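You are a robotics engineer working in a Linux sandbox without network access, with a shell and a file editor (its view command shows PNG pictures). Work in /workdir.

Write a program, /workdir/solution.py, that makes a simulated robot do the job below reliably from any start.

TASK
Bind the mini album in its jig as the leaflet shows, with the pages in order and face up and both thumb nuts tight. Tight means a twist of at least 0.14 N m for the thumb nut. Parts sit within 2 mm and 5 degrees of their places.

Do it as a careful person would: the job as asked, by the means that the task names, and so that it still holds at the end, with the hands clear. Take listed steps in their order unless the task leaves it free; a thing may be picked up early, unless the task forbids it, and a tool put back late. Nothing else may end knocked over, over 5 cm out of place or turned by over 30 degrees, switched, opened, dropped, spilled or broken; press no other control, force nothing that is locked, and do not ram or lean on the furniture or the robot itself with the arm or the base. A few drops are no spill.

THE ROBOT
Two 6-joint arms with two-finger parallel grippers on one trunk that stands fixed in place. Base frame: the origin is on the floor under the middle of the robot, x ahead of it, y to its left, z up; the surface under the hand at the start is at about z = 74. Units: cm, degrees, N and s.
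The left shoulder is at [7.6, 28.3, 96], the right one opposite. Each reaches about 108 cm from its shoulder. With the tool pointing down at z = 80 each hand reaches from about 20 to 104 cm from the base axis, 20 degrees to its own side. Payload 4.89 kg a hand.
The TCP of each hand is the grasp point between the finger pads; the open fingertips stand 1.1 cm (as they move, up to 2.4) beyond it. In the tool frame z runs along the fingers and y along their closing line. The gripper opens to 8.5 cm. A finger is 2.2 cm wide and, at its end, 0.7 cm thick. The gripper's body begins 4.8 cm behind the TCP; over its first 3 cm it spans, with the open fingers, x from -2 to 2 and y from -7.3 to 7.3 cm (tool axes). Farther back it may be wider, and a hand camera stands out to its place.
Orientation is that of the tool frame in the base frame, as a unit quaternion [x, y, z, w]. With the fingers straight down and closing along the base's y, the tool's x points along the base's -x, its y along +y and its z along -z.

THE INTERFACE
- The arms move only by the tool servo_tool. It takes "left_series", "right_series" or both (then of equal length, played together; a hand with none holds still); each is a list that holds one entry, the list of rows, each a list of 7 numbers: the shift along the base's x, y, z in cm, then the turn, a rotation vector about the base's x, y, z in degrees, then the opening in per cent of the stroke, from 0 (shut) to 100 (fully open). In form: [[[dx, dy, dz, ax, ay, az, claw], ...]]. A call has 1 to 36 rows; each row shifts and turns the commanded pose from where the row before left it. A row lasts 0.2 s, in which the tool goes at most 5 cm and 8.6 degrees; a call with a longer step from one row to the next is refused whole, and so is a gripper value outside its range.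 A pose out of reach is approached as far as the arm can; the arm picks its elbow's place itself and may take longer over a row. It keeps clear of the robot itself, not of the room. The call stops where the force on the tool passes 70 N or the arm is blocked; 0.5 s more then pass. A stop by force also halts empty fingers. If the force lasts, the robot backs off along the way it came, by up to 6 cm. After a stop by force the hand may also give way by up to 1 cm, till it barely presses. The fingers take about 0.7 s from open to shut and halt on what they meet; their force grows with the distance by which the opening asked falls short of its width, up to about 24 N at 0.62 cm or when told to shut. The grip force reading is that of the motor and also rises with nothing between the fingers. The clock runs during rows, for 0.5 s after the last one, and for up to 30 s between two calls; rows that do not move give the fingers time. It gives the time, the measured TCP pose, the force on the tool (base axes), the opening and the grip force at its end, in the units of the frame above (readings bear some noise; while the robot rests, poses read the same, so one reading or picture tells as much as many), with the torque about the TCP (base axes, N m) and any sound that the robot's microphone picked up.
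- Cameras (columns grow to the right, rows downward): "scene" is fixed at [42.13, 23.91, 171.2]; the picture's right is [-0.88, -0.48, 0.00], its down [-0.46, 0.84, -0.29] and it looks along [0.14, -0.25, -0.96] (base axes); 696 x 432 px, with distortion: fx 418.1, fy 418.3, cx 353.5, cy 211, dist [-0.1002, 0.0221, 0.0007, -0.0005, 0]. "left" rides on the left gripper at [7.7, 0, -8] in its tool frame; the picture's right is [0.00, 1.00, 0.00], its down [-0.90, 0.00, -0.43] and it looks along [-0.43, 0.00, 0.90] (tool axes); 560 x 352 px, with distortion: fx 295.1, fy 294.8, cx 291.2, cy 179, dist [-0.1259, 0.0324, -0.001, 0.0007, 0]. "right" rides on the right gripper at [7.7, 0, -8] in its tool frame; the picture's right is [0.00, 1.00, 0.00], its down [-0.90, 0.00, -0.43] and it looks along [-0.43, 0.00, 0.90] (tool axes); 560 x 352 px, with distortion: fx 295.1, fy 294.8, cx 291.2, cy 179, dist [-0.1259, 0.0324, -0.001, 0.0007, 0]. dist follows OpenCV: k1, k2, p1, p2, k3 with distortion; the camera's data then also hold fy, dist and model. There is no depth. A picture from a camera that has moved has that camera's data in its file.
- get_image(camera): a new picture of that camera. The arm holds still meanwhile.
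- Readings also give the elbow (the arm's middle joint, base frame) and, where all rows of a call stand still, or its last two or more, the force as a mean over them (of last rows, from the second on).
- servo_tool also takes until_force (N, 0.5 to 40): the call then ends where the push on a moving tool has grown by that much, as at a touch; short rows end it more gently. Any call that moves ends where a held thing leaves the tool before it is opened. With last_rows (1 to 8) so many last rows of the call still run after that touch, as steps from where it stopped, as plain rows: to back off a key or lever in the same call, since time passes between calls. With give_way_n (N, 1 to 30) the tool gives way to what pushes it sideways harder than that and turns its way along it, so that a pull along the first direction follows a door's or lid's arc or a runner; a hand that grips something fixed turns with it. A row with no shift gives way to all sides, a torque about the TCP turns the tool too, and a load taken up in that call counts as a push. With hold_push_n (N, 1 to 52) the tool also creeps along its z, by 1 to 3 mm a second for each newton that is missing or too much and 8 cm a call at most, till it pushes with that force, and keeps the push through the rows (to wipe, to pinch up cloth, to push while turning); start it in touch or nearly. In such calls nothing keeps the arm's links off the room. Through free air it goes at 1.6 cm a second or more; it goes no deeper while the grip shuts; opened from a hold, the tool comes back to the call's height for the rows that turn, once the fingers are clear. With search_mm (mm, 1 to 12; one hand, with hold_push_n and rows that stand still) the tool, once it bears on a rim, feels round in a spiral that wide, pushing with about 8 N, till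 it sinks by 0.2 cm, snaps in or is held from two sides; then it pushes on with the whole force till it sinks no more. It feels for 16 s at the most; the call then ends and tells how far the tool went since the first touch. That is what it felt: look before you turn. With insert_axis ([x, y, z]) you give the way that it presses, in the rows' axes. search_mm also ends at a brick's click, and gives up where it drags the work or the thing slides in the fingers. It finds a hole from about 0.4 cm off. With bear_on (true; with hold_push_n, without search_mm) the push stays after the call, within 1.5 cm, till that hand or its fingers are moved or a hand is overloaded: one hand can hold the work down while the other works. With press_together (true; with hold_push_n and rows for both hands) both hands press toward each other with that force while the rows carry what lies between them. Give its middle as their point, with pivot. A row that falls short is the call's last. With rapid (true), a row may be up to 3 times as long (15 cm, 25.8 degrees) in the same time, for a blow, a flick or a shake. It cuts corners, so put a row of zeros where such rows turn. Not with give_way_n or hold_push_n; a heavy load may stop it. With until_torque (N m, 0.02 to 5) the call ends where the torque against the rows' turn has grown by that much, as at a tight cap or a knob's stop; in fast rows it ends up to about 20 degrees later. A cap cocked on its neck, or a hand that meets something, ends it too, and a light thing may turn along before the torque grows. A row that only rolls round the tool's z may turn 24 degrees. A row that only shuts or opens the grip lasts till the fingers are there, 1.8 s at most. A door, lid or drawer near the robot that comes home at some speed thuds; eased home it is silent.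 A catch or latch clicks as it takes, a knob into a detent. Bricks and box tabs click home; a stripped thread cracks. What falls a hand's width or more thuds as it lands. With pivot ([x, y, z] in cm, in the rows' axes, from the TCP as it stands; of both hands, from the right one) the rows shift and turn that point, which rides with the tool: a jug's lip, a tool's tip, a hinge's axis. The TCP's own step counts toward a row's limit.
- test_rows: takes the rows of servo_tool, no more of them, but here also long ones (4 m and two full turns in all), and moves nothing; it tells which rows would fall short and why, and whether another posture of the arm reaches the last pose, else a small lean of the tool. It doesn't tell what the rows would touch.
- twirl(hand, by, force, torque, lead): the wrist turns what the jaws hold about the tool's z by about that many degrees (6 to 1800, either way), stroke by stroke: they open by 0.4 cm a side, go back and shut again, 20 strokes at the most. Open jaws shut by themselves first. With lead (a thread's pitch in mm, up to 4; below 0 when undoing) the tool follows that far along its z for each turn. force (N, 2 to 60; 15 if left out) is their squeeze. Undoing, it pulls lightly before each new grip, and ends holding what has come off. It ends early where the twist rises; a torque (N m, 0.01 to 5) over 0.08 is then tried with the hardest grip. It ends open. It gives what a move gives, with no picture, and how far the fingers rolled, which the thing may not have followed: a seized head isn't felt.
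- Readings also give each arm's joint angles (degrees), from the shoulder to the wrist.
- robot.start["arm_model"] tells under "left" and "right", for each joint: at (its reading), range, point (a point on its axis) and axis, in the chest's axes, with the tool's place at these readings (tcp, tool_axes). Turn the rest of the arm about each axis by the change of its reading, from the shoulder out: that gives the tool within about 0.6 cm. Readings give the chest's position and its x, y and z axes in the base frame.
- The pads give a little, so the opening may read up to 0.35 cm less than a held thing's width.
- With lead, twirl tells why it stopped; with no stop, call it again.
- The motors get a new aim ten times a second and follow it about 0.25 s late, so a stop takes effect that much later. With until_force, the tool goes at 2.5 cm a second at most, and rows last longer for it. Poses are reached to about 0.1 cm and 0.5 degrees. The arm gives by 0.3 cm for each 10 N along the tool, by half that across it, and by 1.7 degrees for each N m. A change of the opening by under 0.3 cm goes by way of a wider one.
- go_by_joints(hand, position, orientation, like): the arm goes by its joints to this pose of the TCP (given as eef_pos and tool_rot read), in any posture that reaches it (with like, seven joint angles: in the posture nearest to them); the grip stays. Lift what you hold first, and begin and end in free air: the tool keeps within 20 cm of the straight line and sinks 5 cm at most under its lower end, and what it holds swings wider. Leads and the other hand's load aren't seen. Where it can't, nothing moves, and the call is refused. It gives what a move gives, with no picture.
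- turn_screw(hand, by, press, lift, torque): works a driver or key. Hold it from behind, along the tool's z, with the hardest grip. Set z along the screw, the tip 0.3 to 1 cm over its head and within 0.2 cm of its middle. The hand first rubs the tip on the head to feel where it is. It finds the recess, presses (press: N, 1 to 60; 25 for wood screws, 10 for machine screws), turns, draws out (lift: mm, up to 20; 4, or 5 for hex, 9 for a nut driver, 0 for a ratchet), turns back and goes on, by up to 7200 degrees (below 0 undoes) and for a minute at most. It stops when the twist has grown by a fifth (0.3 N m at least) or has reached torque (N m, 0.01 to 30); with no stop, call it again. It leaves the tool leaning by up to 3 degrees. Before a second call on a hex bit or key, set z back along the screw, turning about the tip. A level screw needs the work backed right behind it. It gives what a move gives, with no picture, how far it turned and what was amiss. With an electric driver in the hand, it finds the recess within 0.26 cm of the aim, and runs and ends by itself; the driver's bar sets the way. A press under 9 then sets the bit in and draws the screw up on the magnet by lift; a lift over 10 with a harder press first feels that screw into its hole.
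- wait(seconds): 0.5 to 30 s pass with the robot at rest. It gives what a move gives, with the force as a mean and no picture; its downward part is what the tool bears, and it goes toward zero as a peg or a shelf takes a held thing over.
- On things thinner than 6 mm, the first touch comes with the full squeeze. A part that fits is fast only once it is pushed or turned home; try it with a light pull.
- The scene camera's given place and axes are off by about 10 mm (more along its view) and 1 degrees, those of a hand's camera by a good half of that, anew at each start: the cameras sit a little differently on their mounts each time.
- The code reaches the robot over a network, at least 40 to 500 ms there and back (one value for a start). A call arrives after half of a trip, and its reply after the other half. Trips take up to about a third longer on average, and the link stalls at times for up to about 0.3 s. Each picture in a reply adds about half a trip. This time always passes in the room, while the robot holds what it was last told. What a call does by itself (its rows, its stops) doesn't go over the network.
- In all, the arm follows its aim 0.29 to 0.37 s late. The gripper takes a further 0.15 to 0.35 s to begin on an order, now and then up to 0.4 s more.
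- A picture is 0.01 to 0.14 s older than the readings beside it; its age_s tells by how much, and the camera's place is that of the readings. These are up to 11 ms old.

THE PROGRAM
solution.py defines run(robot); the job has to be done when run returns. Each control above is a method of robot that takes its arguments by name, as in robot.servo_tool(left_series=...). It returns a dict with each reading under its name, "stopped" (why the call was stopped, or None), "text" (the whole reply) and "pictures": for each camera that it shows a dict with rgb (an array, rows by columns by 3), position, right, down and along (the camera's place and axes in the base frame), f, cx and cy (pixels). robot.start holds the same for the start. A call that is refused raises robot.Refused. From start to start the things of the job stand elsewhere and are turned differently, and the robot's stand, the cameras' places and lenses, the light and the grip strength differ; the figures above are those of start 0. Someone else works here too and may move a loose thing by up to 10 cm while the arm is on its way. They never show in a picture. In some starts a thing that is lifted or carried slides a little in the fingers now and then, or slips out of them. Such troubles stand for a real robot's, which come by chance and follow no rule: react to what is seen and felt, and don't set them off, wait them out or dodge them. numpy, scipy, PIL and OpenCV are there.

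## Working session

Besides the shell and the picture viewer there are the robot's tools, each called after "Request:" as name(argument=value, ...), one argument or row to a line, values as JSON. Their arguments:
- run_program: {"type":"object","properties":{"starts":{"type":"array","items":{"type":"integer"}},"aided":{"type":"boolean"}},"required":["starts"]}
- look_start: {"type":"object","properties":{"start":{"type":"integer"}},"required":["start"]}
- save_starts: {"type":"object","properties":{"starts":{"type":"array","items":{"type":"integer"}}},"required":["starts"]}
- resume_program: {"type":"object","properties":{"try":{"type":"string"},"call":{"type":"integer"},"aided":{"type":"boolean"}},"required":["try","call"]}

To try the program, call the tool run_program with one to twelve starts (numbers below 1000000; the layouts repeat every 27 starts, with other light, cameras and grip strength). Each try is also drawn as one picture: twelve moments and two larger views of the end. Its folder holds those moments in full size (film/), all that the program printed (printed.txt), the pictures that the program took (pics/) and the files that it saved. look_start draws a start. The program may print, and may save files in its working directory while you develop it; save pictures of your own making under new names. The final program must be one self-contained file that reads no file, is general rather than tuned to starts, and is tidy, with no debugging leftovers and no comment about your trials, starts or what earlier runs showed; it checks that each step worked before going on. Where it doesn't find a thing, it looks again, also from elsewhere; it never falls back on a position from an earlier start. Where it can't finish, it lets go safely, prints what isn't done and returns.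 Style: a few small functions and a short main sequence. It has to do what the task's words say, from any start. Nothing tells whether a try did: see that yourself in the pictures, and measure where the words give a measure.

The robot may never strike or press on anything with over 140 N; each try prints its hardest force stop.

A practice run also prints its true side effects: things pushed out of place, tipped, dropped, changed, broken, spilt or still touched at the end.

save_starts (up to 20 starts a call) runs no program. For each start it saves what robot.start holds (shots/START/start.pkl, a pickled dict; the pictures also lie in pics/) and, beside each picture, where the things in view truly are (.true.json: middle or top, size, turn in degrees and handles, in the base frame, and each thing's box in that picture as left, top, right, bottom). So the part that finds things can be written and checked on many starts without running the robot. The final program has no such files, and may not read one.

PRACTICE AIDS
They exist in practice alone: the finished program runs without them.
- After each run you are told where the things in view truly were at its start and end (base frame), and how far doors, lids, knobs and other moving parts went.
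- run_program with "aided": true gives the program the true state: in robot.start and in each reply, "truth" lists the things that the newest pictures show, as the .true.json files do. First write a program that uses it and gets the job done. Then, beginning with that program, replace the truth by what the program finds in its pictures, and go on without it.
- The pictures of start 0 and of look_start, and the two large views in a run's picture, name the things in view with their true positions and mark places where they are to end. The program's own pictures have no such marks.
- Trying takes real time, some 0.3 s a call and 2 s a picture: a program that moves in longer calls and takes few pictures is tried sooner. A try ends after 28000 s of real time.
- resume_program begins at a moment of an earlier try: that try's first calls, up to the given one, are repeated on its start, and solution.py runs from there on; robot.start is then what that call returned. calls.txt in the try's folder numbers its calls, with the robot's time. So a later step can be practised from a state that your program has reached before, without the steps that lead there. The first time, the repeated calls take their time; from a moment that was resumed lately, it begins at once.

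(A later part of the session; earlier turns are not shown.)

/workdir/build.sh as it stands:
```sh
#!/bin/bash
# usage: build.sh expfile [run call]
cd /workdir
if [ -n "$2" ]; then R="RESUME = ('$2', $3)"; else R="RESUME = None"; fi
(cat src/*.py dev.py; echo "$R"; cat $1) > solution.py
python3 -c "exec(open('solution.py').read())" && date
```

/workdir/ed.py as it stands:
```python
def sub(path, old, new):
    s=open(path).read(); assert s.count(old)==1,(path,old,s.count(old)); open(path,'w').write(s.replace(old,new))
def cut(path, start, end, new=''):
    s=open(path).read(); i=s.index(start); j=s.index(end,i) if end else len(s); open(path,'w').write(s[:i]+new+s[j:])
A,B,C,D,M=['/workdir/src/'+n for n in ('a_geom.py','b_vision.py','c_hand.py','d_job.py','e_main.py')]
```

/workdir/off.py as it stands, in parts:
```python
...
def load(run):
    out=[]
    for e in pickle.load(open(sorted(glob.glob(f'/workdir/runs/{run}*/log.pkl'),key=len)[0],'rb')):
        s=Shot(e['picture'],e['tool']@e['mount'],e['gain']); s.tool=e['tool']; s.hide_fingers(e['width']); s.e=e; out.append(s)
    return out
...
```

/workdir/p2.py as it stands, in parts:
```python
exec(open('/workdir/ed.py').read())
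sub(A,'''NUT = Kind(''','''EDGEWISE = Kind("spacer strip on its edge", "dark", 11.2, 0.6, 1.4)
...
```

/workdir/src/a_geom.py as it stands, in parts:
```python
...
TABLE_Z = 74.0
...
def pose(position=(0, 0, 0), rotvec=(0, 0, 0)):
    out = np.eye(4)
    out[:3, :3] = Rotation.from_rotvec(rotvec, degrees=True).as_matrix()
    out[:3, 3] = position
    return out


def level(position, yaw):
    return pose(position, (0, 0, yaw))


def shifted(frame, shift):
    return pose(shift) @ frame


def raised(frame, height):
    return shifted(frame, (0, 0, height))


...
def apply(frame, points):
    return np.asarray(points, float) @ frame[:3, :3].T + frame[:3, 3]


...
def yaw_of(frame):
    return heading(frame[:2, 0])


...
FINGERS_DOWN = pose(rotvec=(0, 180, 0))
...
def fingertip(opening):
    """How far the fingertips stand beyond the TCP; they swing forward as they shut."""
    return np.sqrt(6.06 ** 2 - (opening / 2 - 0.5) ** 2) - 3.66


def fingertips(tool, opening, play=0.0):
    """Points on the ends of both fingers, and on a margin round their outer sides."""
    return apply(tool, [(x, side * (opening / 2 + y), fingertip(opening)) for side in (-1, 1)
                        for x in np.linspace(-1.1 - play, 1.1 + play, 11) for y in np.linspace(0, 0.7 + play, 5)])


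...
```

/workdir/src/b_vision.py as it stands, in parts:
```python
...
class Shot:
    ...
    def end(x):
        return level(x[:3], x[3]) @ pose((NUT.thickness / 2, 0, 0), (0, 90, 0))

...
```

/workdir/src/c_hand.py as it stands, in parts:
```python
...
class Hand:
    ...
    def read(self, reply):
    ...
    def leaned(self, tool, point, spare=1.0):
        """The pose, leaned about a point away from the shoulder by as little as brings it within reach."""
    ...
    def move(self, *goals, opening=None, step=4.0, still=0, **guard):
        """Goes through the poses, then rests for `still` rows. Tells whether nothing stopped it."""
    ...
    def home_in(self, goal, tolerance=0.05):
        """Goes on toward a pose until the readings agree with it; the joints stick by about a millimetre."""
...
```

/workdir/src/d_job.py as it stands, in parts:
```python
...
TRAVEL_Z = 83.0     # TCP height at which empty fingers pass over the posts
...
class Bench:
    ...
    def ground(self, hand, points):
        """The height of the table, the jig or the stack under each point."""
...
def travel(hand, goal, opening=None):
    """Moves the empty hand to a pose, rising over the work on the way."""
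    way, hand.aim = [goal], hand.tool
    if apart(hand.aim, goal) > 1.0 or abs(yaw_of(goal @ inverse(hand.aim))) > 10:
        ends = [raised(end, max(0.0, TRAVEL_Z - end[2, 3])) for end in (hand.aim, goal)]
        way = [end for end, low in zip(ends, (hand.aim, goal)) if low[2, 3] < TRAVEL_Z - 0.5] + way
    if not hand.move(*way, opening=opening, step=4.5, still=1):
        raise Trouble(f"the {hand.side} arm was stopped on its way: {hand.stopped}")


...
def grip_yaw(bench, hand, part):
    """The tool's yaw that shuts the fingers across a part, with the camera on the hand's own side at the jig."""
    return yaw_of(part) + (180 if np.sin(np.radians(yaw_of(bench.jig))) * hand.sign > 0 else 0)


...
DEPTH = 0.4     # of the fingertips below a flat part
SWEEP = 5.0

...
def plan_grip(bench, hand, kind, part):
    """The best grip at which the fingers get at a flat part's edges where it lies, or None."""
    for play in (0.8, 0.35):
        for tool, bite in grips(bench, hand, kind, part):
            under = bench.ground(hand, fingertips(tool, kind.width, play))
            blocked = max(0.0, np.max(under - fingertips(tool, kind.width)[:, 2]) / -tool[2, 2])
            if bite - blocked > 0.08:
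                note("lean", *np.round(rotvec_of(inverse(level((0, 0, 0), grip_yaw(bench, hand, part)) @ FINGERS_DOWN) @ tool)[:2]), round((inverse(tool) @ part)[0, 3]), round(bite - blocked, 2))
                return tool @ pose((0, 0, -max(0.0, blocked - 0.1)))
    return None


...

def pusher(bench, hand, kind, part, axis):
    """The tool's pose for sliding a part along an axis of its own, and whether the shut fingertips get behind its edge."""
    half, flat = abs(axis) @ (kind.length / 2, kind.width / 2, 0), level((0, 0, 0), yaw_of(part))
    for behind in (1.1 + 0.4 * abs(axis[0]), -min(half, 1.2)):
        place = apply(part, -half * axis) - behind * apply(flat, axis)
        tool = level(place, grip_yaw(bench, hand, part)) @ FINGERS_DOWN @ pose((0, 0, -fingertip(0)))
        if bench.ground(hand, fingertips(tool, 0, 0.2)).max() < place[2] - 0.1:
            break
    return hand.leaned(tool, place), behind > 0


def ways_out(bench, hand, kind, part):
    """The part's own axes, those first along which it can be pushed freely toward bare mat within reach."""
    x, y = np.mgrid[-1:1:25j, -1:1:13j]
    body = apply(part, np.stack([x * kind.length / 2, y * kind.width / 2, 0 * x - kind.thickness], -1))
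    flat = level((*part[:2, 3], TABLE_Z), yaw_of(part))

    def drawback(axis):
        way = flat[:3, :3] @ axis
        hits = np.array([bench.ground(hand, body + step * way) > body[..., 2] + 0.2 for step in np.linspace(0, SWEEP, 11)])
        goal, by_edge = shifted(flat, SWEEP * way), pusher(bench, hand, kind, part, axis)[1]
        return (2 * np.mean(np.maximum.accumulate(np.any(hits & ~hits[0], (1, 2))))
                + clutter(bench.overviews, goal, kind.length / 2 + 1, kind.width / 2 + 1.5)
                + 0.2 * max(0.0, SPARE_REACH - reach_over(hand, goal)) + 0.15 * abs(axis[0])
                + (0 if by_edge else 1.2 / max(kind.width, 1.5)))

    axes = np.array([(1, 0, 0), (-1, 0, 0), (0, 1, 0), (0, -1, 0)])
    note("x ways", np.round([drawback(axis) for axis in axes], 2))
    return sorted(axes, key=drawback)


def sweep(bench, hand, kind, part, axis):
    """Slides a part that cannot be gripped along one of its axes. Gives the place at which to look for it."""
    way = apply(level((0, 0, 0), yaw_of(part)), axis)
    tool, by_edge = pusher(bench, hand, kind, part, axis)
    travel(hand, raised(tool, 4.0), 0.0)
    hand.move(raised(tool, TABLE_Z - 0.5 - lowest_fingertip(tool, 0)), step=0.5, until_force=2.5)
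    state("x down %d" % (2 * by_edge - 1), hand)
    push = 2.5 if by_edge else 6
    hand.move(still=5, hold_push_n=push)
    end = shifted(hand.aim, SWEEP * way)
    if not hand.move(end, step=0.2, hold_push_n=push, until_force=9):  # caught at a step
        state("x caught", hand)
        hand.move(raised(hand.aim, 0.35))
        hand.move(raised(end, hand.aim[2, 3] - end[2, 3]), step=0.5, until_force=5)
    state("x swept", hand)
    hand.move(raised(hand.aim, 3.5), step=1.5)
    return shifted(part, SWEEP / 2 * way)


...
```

```bash
cd /workdir; python3 fs.py 033 3 12 | cut -c1-900
```

```text
== 033_start1 [1, 1, 1, 0]
== 033_start11 [3, 1, 1, 1, 1]
@76 | #29[4.1 0.7 76.17 y-90 t0] G0,0,0 w0.0 !grip | #35 rej0.95/0.34 | #40[4.9 0.4 75.50 y-90 t0] G0,0,0 w1.5
== 033_start13 [1, 1, 1, 14]
@150 | #47[6.6 0.9 74.30 y-85 t0] G2,0,-3 !fing | #53[6.6 0.9 74.30 y-84 t0] G2,0,-3 !fing | #59[6.7 0.9 74.30 y-85 t0] Srl-e74.5>4.9 | #63[6.9 -0.2 74.30 y-84 t0] G0,0,-1 !fing | #69[6.9 -0.1 74.30 y-84 t0] G0,0,-1 !fing | #75[6.9 -0.2 74.30 y-85 t0] Srl-e74.0>5.0 | #79[6.6 -4.9 74.30 y-84 t0] G2,0,-3 !fing | #85[6.6 -4.9 74.30 y-84 t0] G2,0,-3 !fing | #91[6.6 -4.9 74.30 y-84 t0] Sfr-t74.2c>5.1 | #95[7.0 -4.8 74.30 y-84 t0] G4,0,-4 w0.0 !grip | #101[7.0 -4.8 74.30 y-84 t0] G2,0,-4 !fing | #107[7.0 -4.8 74.30 y-84 t0] Srl-e74.2>5.0
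== 033_start15 [1, 10]
@98 | #35[4.5 3.6 75.50 y-101 t0] G-2,-14,-4 w0.0 !grip | #41[6.7 3.5 74.30 y-94 t0] G-4,-12,-4 w0.0 !grip | #47[6.7 3.4 74.30 y-95 t0] G-4,-12,-4 w0.0 !grip | #53[6.7 3.4 74.30 y-95 t0] Slr-e74.9>4.9 | #57[7.0 5.5 74.30 y-95 t0] G-4,-12,-3 w0.0 !grip | #63[7.0 5.5 74.30 y-95 t0] G-4,-12,-3 w0.0 !grip | #69[7.0 5.4 74.30 y-96 t0] Slr-e74.6c>4.8 | #73[7.0 5.5 74.30 y-96 t0] G-4,-12,-3 w0.0 !grip | #79[7.0 5.5 74.30 y-96 t0] G-4,-12,-3 w0.0 !grip | #85[7.0 5.5 74.30 y-95 t0] Slr-e74.0>5.0
== 033_start18 [3]
@73 | #29[5.0 1.2 75.45 y-84 t0] G4,-8,-3 w0.0 !grip | #35[6.1 1.0 74.25 y-90 t0] Srl-e74.8c>4.8 | #39[6.1 1.0 74.25 y-90 t0] Srl-e74.7c>3.9
== 033_start20 [4, 3, 2, 14]
@73 | #29[3.0 3.6 75.92 y-84 t0] G0,0,2 w0.0 !grip | #35[3.8 3.6 76.12 y-81 t0] G0,0,2 w0.0 !grip | #41[4.6 3.9 75.46 y-78 t0] G2,2,4 w0.0 !grip | #47[5.7 4.0 75.13 y-72 t22] G20,0,1 w1.5
@162 | #53[3.1 1.9 75.96 y-92 t0] G0,0,1 w1.3 !grip | #59[4.2 1.9 75.46 y-100 t0] Sfl-t75.7c>5.1 | #63[4.6 2.0 75.46 y-101 t0] G16,-14,-4 w1.5
@266 | #81[4.1 0.0 75.88 y-90 t0] G0,0,0 w0.0 !grip | #87[4.6 -0.1 75.46 y-90 t0] G8,0,0 w0.0 !grip | #106[5.7 -0.0 74.67 y-90 t60] G-38,0,0 w0.0 !grip | #125[5.7 -0.0 74.71 y-91 t60] G-38,2,0 w0.0 !grip | #144[5.7 0.0 74.72 y-90 t60] Srl-e75.2>4.9 | #148[6.1 0.2 74.26 y-90 t0] Srl-e74.3c>5.0 | #152[6.1 0.2 74.26 y-89 t0] Srl-e74.6c>5.0 | #156[6.1 0.2 74.26 y-89 t0] Srl-e74.0c>4.9 | #160[6.1 0.6 74.26 y-90 t0] Srl-e74.6c>4.9 | #164[6.1 0.6 74.26 y-90 t0] Srl-e74.3c>4.9 | #168[6.1 0.6 74.26 y-90 t0] Srl-e74.6c>5.0 | #172[6.1 0.6 74.45 y-90 t30] Srl-e74.4c>4.9
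== 033_start22 [1, 0, 1, 1, 2]
== 033_start24 [14]
@78 | #30[6.1 -0.1 74.30 y-89 t0] Slr-e74.2c>4.2 | #34[6.1 0.1 74.30 y-90 t0] Slr-e74.6c>5.0 | #38[6.1 0.2 74.30 y-89 t0] Slr-e74.7c>5.0 | #42[6.1 0.1 74.30 y-90 t0] Slr-e74.6c>4.9 | #46[6.1 0.1 74.30 y-89 t0] Slr-e74.5c>5.0 | #50[6.1 0.1 74.30 y-90 t0] Slr-e74.6c>4.9 | #54[6.1 0.1 74.30 y-89 t0] Slr-e74.7c>4.9 | #58[6.1 0.1 74.52 y-90 t30] Slr-e74.1c>4.9 | #62[6.1 -4.2 74.53 y-90 t29] Slr-e74.1c>2.1 | #66[6.1 -2.6 74.30 y-90 t0] Slr-e74.1c>0.4 | #70[6.1 -2.7 74.30 y-90 t0] Slr-e74.6c>5.0 | #74[6.0 -2.5 74.30 y-90 t0] Srl-e74.8c>4.9
== 033_start3 [1, 1, 2, 5, 2]
@176 | #66 rej0.53/0.35 | #71 rej0.00/0.00 | #76 rej0.58/0.33 | #81[6.7 7.5 74.64 y-101 t50] Sfl-t74.3c>5.0 | #85[7.2 7.3 74.25 y-101 t0] G0,0,-2 w1.5
== 033_start5 [3, 2, 1, 1, 14]
@71 | #29[4.3 -0.6 76.02 y-90 t0] G0,0,0 w0.0 !grip | #35 rej0.97/0.36 | #40[4.8 -0.7 75.49 y-91 t0] G0,0,0 w1.5
@281 | #80[0.8 0.3 75.99 y-90 t0] Slr-e75.5c>1.7 | #84[0.9 1.6 75.98 y-90 t0] G0,-2,-4 w1.5 | #91[1.6 0.4 75.99 y-90 t0] G-2,4,3 w1.0 !grip | #97[1.6 0.2 76.62 y-94 t0] G0,0,0 w0.0 !grip | #103[2.6 0.2 76.46 y-96 t0] G0,0,0 w0.0 !grip | #109[3.4 -0.3 75.99 y-103 t0] G0,0,0 w0.0 !grip | #115[4.1 -0.3 76.37 y-105 t0] G0,0,0 w0.0 !grip | #121[4.5 -0.8 76.24 y-109 t0] G0,0,0 w0.0 !grip | #127[5.4 -0.8 76.20 y-108 t0] G0,0,0 w0.0 !grip | #133[6.3 -1.3 75.67 y-99 t0] G0,0,0 !fing | #139[6.2 -1.2 75.70 y-99 t0] G0,0,0 !fing | #145[6.4 -1.3 75.55 y-99 t0] Srf-e75.2>5.0
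== 033_start7 [1, 1, 10, 1, 4]
@119 | #41[6.8 0.0 74.31 y-96 t0] G0,0,-2 !fing | #47[6.8 0.1 74.31 y-96 t0] G0,0,-2 !fing | #53[6.8 0.0 74.31 y-96 t0] Slr-e74.6>4.9 | #57[7.0 1.2 74.31 y-95 t0] G-2,0,0 !fing | #63[7.0 1.2 74.31 y-95 t0] G-2,0,0 !fing | #69[7.0 1.2 74.31 y-95 t0] Slr-e74.6c>5.1 | #73[7.2 2.3 74.31 y-95 t0] G-2,0,-3 w0.0 !grip | #79[7.2 2.2 74.31 y-95 t0] G0,2,-3 w0.0 !grip | #85[7.3 2.2 74.31 y-95 t0] Slr-e74.0>4.9 | #89[7.8 6.8 74.31 y-96 t0] G0,0,0 w1.5
@342 | #101[6.9 5.8 74.31 y-90 t0] G0,0,0 !fing | #107[6.9 5.8 74.31 y-91 t0] G0,0,0 !fing | #113[6.9 5.8 74.31 y-90 t0] Slr-e74.0>5.0 | #117[6.9 10.4 74.31 y-90 t0] G0,0,-1 w1.5
== 033_start9 [1, 1, 1, 1, 2]
```

```bash
cd /workdir; cat > solution.py <<'E'
def run(robot):
    s = robot.start
    def show(r):
        print({k: r[k] for k in r if k.startswith('right_') and ('eef' in k or 'joint' in k or 'rot' in k)}, r['stopped'], r.get('text','')[:400])
    show(s)
    print(robot.test_rows(right_series=[[[0,0,2,0,0,0,0]]])['text'][:600])
    r = robot.servo_tool(right_series=[[[0,0,2,0,0,0,0],[-3,-2,1,0,0,0,0],[-3,-2,1,0,0,0,0]]]); show(r)
    r = robot.servo_tool(right_series=[[[-2,-1,0,0,0,0,0],[-2,-1,0,0,0,0,0]]]); show(r)
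    print(s['arm_model']['right'] if 'arm_model' in s else None)
E
grep -n "" runs/033_start18/calls.txt | tail -n 12; ls runs/033_start18; python3 - <<'E'
import pickle
s=pickle.load(open('/workdir/shots/0/start.pkl','rb'))
print(s['arm_model']['right'])
E
```

```text
121:121 189.8 s servo_tool
122:122 189.8 s get_image
123:123 191.4 s servo_tool
124:124 191.4 s get_image
125:125 199.5 s servo_tool
126:126 202.1 s servo_tool
127:127 203.8 s servo_tool
128:128 204.8 s servo_tool
129:129 205.7 s servo_tool
130:130 208.2 s servo_tool
131:131 209.6 s servo_tool
132:132 210.5 s servo_tool
calls.txt
film
film.png
log.pkl
notes.txt
pics
printed.txt
snaps.pkl
solution.py
{'at': [17.17, 8.78, 0.0, 92.57, 101.39, 89.97, 17.2], 'range': [[-170.0, 170.0], [-95.0, 112.0], [0.0, 0.0], [2.0, 164.0], [-66.0, 273.0], [-170.0, 170.0], [-175.0, 175.0]], 'point': [[6.0, -42.0, 0.0], [1.93, -28.82, 0.0], [1.93, -28.82, 0.0], [11.99, -39.42, 42.0], [48.71, -28.07, 34.29], [44.96, -15.94, 34.29], [54.52, -12.98, 24.3]], 'axis': [[0.0, 0.0, 1.0], [-0.2952, 0.9554, 0.0], [0.0, 0.0, 0.0], [-0.2952, 0.9554, 0.0], [0.2952, -0.9554, 0.0], [-0.9554, -0.2952, -0.0008], [0.0006, 0.0008, -1.0]], 'slides': [False, False, False, False, False, False, False], 'tcp': [54.53, -12.96, 10.09], 'tool_axes': [[-1.0, 0.0005, -0.0006], [0.0005, 1.0, 0.0008], [0.0006, 0.0008, -1.0]]}
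```

Request:
resume_program(
  try="033_start18",
  call=130,
)

```text
start 18: the program ran to its end; ended at 211 s after 3 calls; force stops 0; side effects: none; picture: runs/034_start18/film.png
truly, at the start (base frame, cm): album page middle [74.9, -22.0, 75.4], turned -94.0 degrees; spacer strip middle [100.9, 21.8, 75.3], turned -92.0 degrees; album page middle [93.6, 22.1, 75.4], turned -92.0 degrees; spacer strip middle [92.3, -23.0, 75.3], turned -94.0 degrees; album page middle [76.8, 22.8, 75.4], turned -92.0 degrees; spacer strip middle [97.6, -23.4, 75.3], turned -94.0 degrees; album page middle [85.2, 22.4, 75.3], turned -92.0 degrees; album cover middle [83.8, -22.5, 75.3], turned -94.0 degrees; thumb nut middle [75.3, -10.2, 74.7], turned 107.0 degrees; thumb nut middle [96.1, -2.2, 74.7], turned -17.0 degrees; ribbed rest middle [85.8, -22.6, 74.6], turned -94.0 degrees; album back board middle [86.1, -2.0, 76.8], turned -90.0 degrees; ribbed rest middle [88.1, 22.3, 74.6], turned -92.0 degrees
truly, at the end (base frame, cm): 
{'right_eef_pos': [91.93, -4.26, 77.41], 'right_tool_rot': [-0.704, 0.71, -0.011, 0.026], 'right_joint angles': [15.4, 85.9, 0.0, 1.1, 90.3, 89.7, -74.0]} None t: 208.2
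left_eef_pos: [51.94, 36.01, 97.06]
left_tool_rot: [0.001, 1.0, -0.001, -0.002]
left_force: [0.0, 0.0, 0.1]
left_wrist_torque: [0.01, -0.03, -0.01]
left_width: 8.51
left_grasp_force: 0.0
left_joint angles: [-9.4, -1.1, 0.0, 117.1, 115.9, 89.9, -9.5]
left_elbow: [5.38, 41.27, 138.73]
right_eef_pos: [91.93, -4.26, 77.41]
right_tool_rot: [-0.704, 0.71, -0.011, 0.026]
right_force: [-0.3, -0.1
every row is in reach
{'right_eef_pos': [85.78, -8.25, 81.38], 'right_tool_rot': [-0.703, 0.711, -0.011, 0.027], 'right_joint angles': [13.9, 60.2, 0.0, 47.8, 111.4, 89.6, -75.5]} None t: 209.7
left_eef_pos: [51.93, 36.0, 97.05]
left_tool_rot: [0.001, 1.0, -0.001, -0.002]
left_force: [0.4, -0.1, 0.3]
left_wrist_torque: [-0.03, 0.01, -0.01]
left_width: 8.51
left_grasp_force: 0.1
left_joint angles: [-9.4, -1.1, 0.0, 117.1, 115.8, 89.9, -9.5]
left_elbow: [5.38, 41.27, 138.73]
right_eef_pos: [85.78, -8.25, 81.38]
right_tool_rot: [-0.703, 0.711, -0.011, 0.027]
right_force: [-0.7, -0.
{'right_eef_pos': [81.86, -10.24, 81.38], 'right_tool_rot': [-0.703, 0.71, -0.012, 0.026], 'right_joint angles': [13.2, 53.4, 0.0, 61.3, 117.9, 89.6, -76.2]} None t: 210.7
left_eef_pos: [51.95, 36.0, 97.06]
left_tool_rot: [0.001, 1.0, -0.001, -0.002]
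left_force: [0.3, -0.4, -0.6]
left_wrist_torque: [-0.03, 0.0, -0.01]
left_width: 8.51
left_grasp_force: 0.1
left_joint angles: [-9.4, -1.1, 0.0, 117.1, 115.8, 89.9, -9.5]
left_elbow: [5.38, 41.27, 138.73]
right_eef_pos: [81.86, -10.24, 81.38]
right_tool_rot: [-0.703, 0.71, -0.012, 0.026]
right_force: [0.7, -0.7
{'at': [14.1, 14.38, 0.0, 93.72, 108.09, 89.96, 14.1], 'range': [[-170.0, 170.0], [-95.0, 112.0], [0.0, 0.0], [2.0, 164.0], [-66.0, 273.0], [-170.0, 170.0], [-175.0, 175.0]], 'point': [[6.0, -42.0, 0.0], [2.64, -28.62, 0.0], [2.64, -28.62, 0.0], [16.07, -38.75, 41.17], [52.2, -29.67, 28.99], [49.11, -17.36, 28.99], [58.8, -14.91, 18.98]], 'axis': [[0.0, 0.0, 1.0], [-0.2436, 0.9699, 0.0], [0.0, 0.0, 0.0], [-0.2436, 0.9699, 0.0], [0.2436, -0.9699, 0.0], [-0.9699, -0.2436, 0.0003], [-0.0004, 0.0006, -1.0]], 'slides': [False, False, False, False, False, False, False], 'tcp': [58.8, -14.91, 4.78], 'tool_axes': [[-1.0, 0.0, 0.0004], [0.0, 1.0, 0.0006], [-0.0004, 0.0006, -1.0]]}
```

```bash
cd /workdir; rm -rf src_old6; cp -r src src_old6; python3 - <<'E'
exec(open('/workdir/ed.py').read())
sub(D,'''        ends = [raised(end, max(0.0, TRAVEL_Z - end[2, 3])) for end in (hand.aim, goal)]
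        way = [end for end, low in zip(ends, (hand.aim, goal)) if low[2, 3] < TRAVEL_Z - 0.5] + way
''','''        ends = [raised(end, TRAVEL_Z - end[2, 3]) for end in (hand.aim, goal) if end[2, 3] < TRAVEL_Z - 0.5]
        way = [hand.leaned(end, end[:3, 3], 0.3) for end in ends] + way
''')
sub(D,'for play in (0.8, 0.35):','for play in (0.9, 0.6):')
cut(D,'def pusher(','def ways_out(','''def pusher(bench, hand, kind, part, axis):
    """The tool's pose for sliding a part along an axis of its own, and whether the shut fingertips get behind its edge."""
    half, flat = abs(axis) @ (kind.length / 2, kind.width / 2, 0), level((0, 0, 0), yaw_of(part))
    way, across = apply(flat, axis), apply(flat, np.cross((0, 0, 1), axis))
    gap = 1.2 + 0.5 * abs(axis[0])
    choices = [(gap, aside, play) for play in (0.8, 0.4) for aside in (0, 0.4, -0.4, 0.8, -0.8)]
    for behind, aside, play in choices + [(-min(half, 1.2), 0, 0)]:
        place = apply(part, -half * axis) - behind * way + aside * across
        tool = level(place, grip_yaw(bench, hand, part)) @ FINGERS_DOWN @ pose((0, 0, -fingertip(0)))
        if bench.ground(hand, fingertips(tool, 0, play)).max() < place[2] - 0.1:
            break
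    for offset in ((0, 0, 4.0), SWEEP * way + (0, 0, 4.0)):
        tool = shifted(hand.leaned(shifted(tool, offset), place + offset), np.negative(offset))
    return tool, behind > 0


''')
sub(D,'SWEEP = 5.0','SWEEP = 6.5     # how far a part is slid at a time')
sub(D,'''    travel(hand, raised(tool, 4.0), 0.0)
    hand.move(raised(tool, TABLE_Z - 0.5''','''    travel(hand, raised(tool, 4.0), 0.0)
    hand.home_in(raised(tool, 4.0), 0.1)
    hand.move(raised(tool, TABLE_Z - 0.5''')
E
./build.sh exp11.py
```

```text
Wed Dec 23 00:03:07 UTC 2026
```

```bash
cd /workdir; awk '/MARK 281/{f=1} f' runs/033_start5/notes.txt | head -n 48 | cut -c1-170
```

```text
MARK 281 dropped
x DROP spacer strip 2 0 6
scan -1.2 0.64
stack [ 0.01 -1.05  0.27] [-19.78   1.26   2.29] 0.85 0.67
MARK 287 add spacer strip t=450 cpu=59
look spacer strip [81.95 -1.94 76.02 | -89.5 t5.8] 0.93 0.98
x strip [81.93 -1.83 76.09 | -89.5 t27.3] [81.94 -1.72 76.10 | -89.7 t0.0] [22.4 20.9]
x dark 0.86 0.01
look spacer [81.94 -1.72 75.99 | -89.7 t0.0] 1 1
x ways [2.38 2.35 3.22 2.45]
x down 1 [81.69 -8.92 77.89] F [0.8 0.7 1.4] w 0.01 stopped in row 11 (right hand): the force on the tool changed by as much as was asked; the
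x caught [81.69 -8.6  77.89] F [-0.6 -1.2  0.8] w 0.01 stopped in row 6 (right hand): the force on the tool changed by as much as was asked; the 
x swept [81.63 -7.2  78.13] F [-0.5 -0.7  0. ] w 0.01 stopped in row 5 (right hand): the force on the tool changed by as much as was asked; the 
look spacer strip [82.05 -0.48 76.24 | -90.0 t6.8] 0.92 0.96
x strip [82.03 -0.47 76.02 | -90.3 t24.1] [82.06 -0.42 76.10 | -90.2 t0.0] [22.6 21.7]
x dark 0.87 0.06
look spacer [82.06 -0.42 75.98 | -90.2 t0.0] 1 1
lean -0.0 -2.0 -4 0.12
above [-0.09  0.07  0.07] [81.98  3.78 79.95] F [ 0.5 -0.3  0.3] w 2.83 
grip [82.    3.77 78.2 ] F [-0.33  0.31 -0.07] w 1.5 
carried [82.72  2.27 81.74] F [-1.  -0.5 -0.4] w 1.5 
held [ 0.25 -0.04  0.15] [-0.8  -1.67  0.18] 0.67 [-4.36  0.02  2.24] 1.5
gap 0.32 1.2 6.1
work_down 1.33 [82.98  2.24 79.83] F [ 0.  -1.  -0.1] w 1.45 stopped in row 8 (left hand): the force on the tool changed by as much as was asked; the c
work_down 1.32 [83.11  2.26 79.82] F [ 1.5 -2.9  2.4] w 0.96 stopped in row 3 (left hand): the force on the tool changed by as much as was asked; the c
work_down 1.30 [82.88  2.37 79.8 ] F [ 0.2 -2.5  1.5] w 0.96 stopped in row 3 (left hand): the force on the tool changed by as much as was asked; the c
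work_down 1.23 [82.97  2.37 79.73] F [ 1.  -2.9  1.2] w 0.96 stopped in row 3 (left hand): the force on the tool changed by as much as was asked; the c
work_down 1.24 [82.98  2.35 79.74] F [ 0.3 -3.   0.8] w 0.96 stopped in row 3 (left hand): the force on the tool changed by as much as was asked; the c
scan -0.5 0.65
stack [-0.35 -0.29  0.02] [-16.77  -1.35  -4.88] 0.78 0.69
look spacer strip [82.68 -1.90 76.02 | -88.8 t3.9] 0.71 0.83
x strip [82.71 -1.86 75.88 | -89.2 t21.8] [82.73 -1.59 75.89 | -89.6 t0.0] [22. 21.]
x dark 0.87 0.05
look spacer [82.73 -1.59 75.99 | -89.6 t0.0] 1 1
lean -2.0 4.0 3 0.08
above [-0.01  0.07 -0.07] [82.83  1.75 79.85] F [0.8 0.  0.1] w 2.76 
touch [82.79  1.69 78.66] F [-0.5  1.5  1.1] w 2.76 stopped in row 4 (right hand): the force on the tool changed by as much as was asked; the 
touch again [82.82  1.65 78.67] F [-0.6 -0.6  1. ] w 2.08 stopped in row 2 (right hand): the force on the tool changed by as much as was asked; the 
grip [82.76  1.61 78.76] F [-0.93 -0.02  1.14] w 0.96 
TROUBLE the grip on the spacer strip failed
scan 0.05 0.69
stack [ 0.01 -0.41  0.57] [-2.66  1.25 -2.43] 0.8 0.79
look spacer strip [82.61 -1.93 76.31 | -93.7 t1.4] 0.74 0.82
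x strip [82.69 -1.93 76.38 | -94.1 t13.7] [82.71 -1.79 76.47 | -94.0 t0.0] [22.1 21.8]
x dark 0.86 0.04
look spacer [82.71 -1.79 76.62 | -94.0 t0.0] 1 1
lean 0.0 0.0 0 0.68
above [-0.09 -0.04  0.04] [82.62 -1.83 80.06] F [-0.4 -0.1 -0.9] w 2.83 
```

```bash
cd /workdir; python3 - <<'E'
exec(open('/workdir/ed.py').read())
sub(D,'hold_push_n=push, until_force=9):','hold_push_n=push, until_force=6 + 1.5 * push):')
E
./build.sh exp11.py
```

```text
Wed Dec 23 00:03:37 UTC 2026
```

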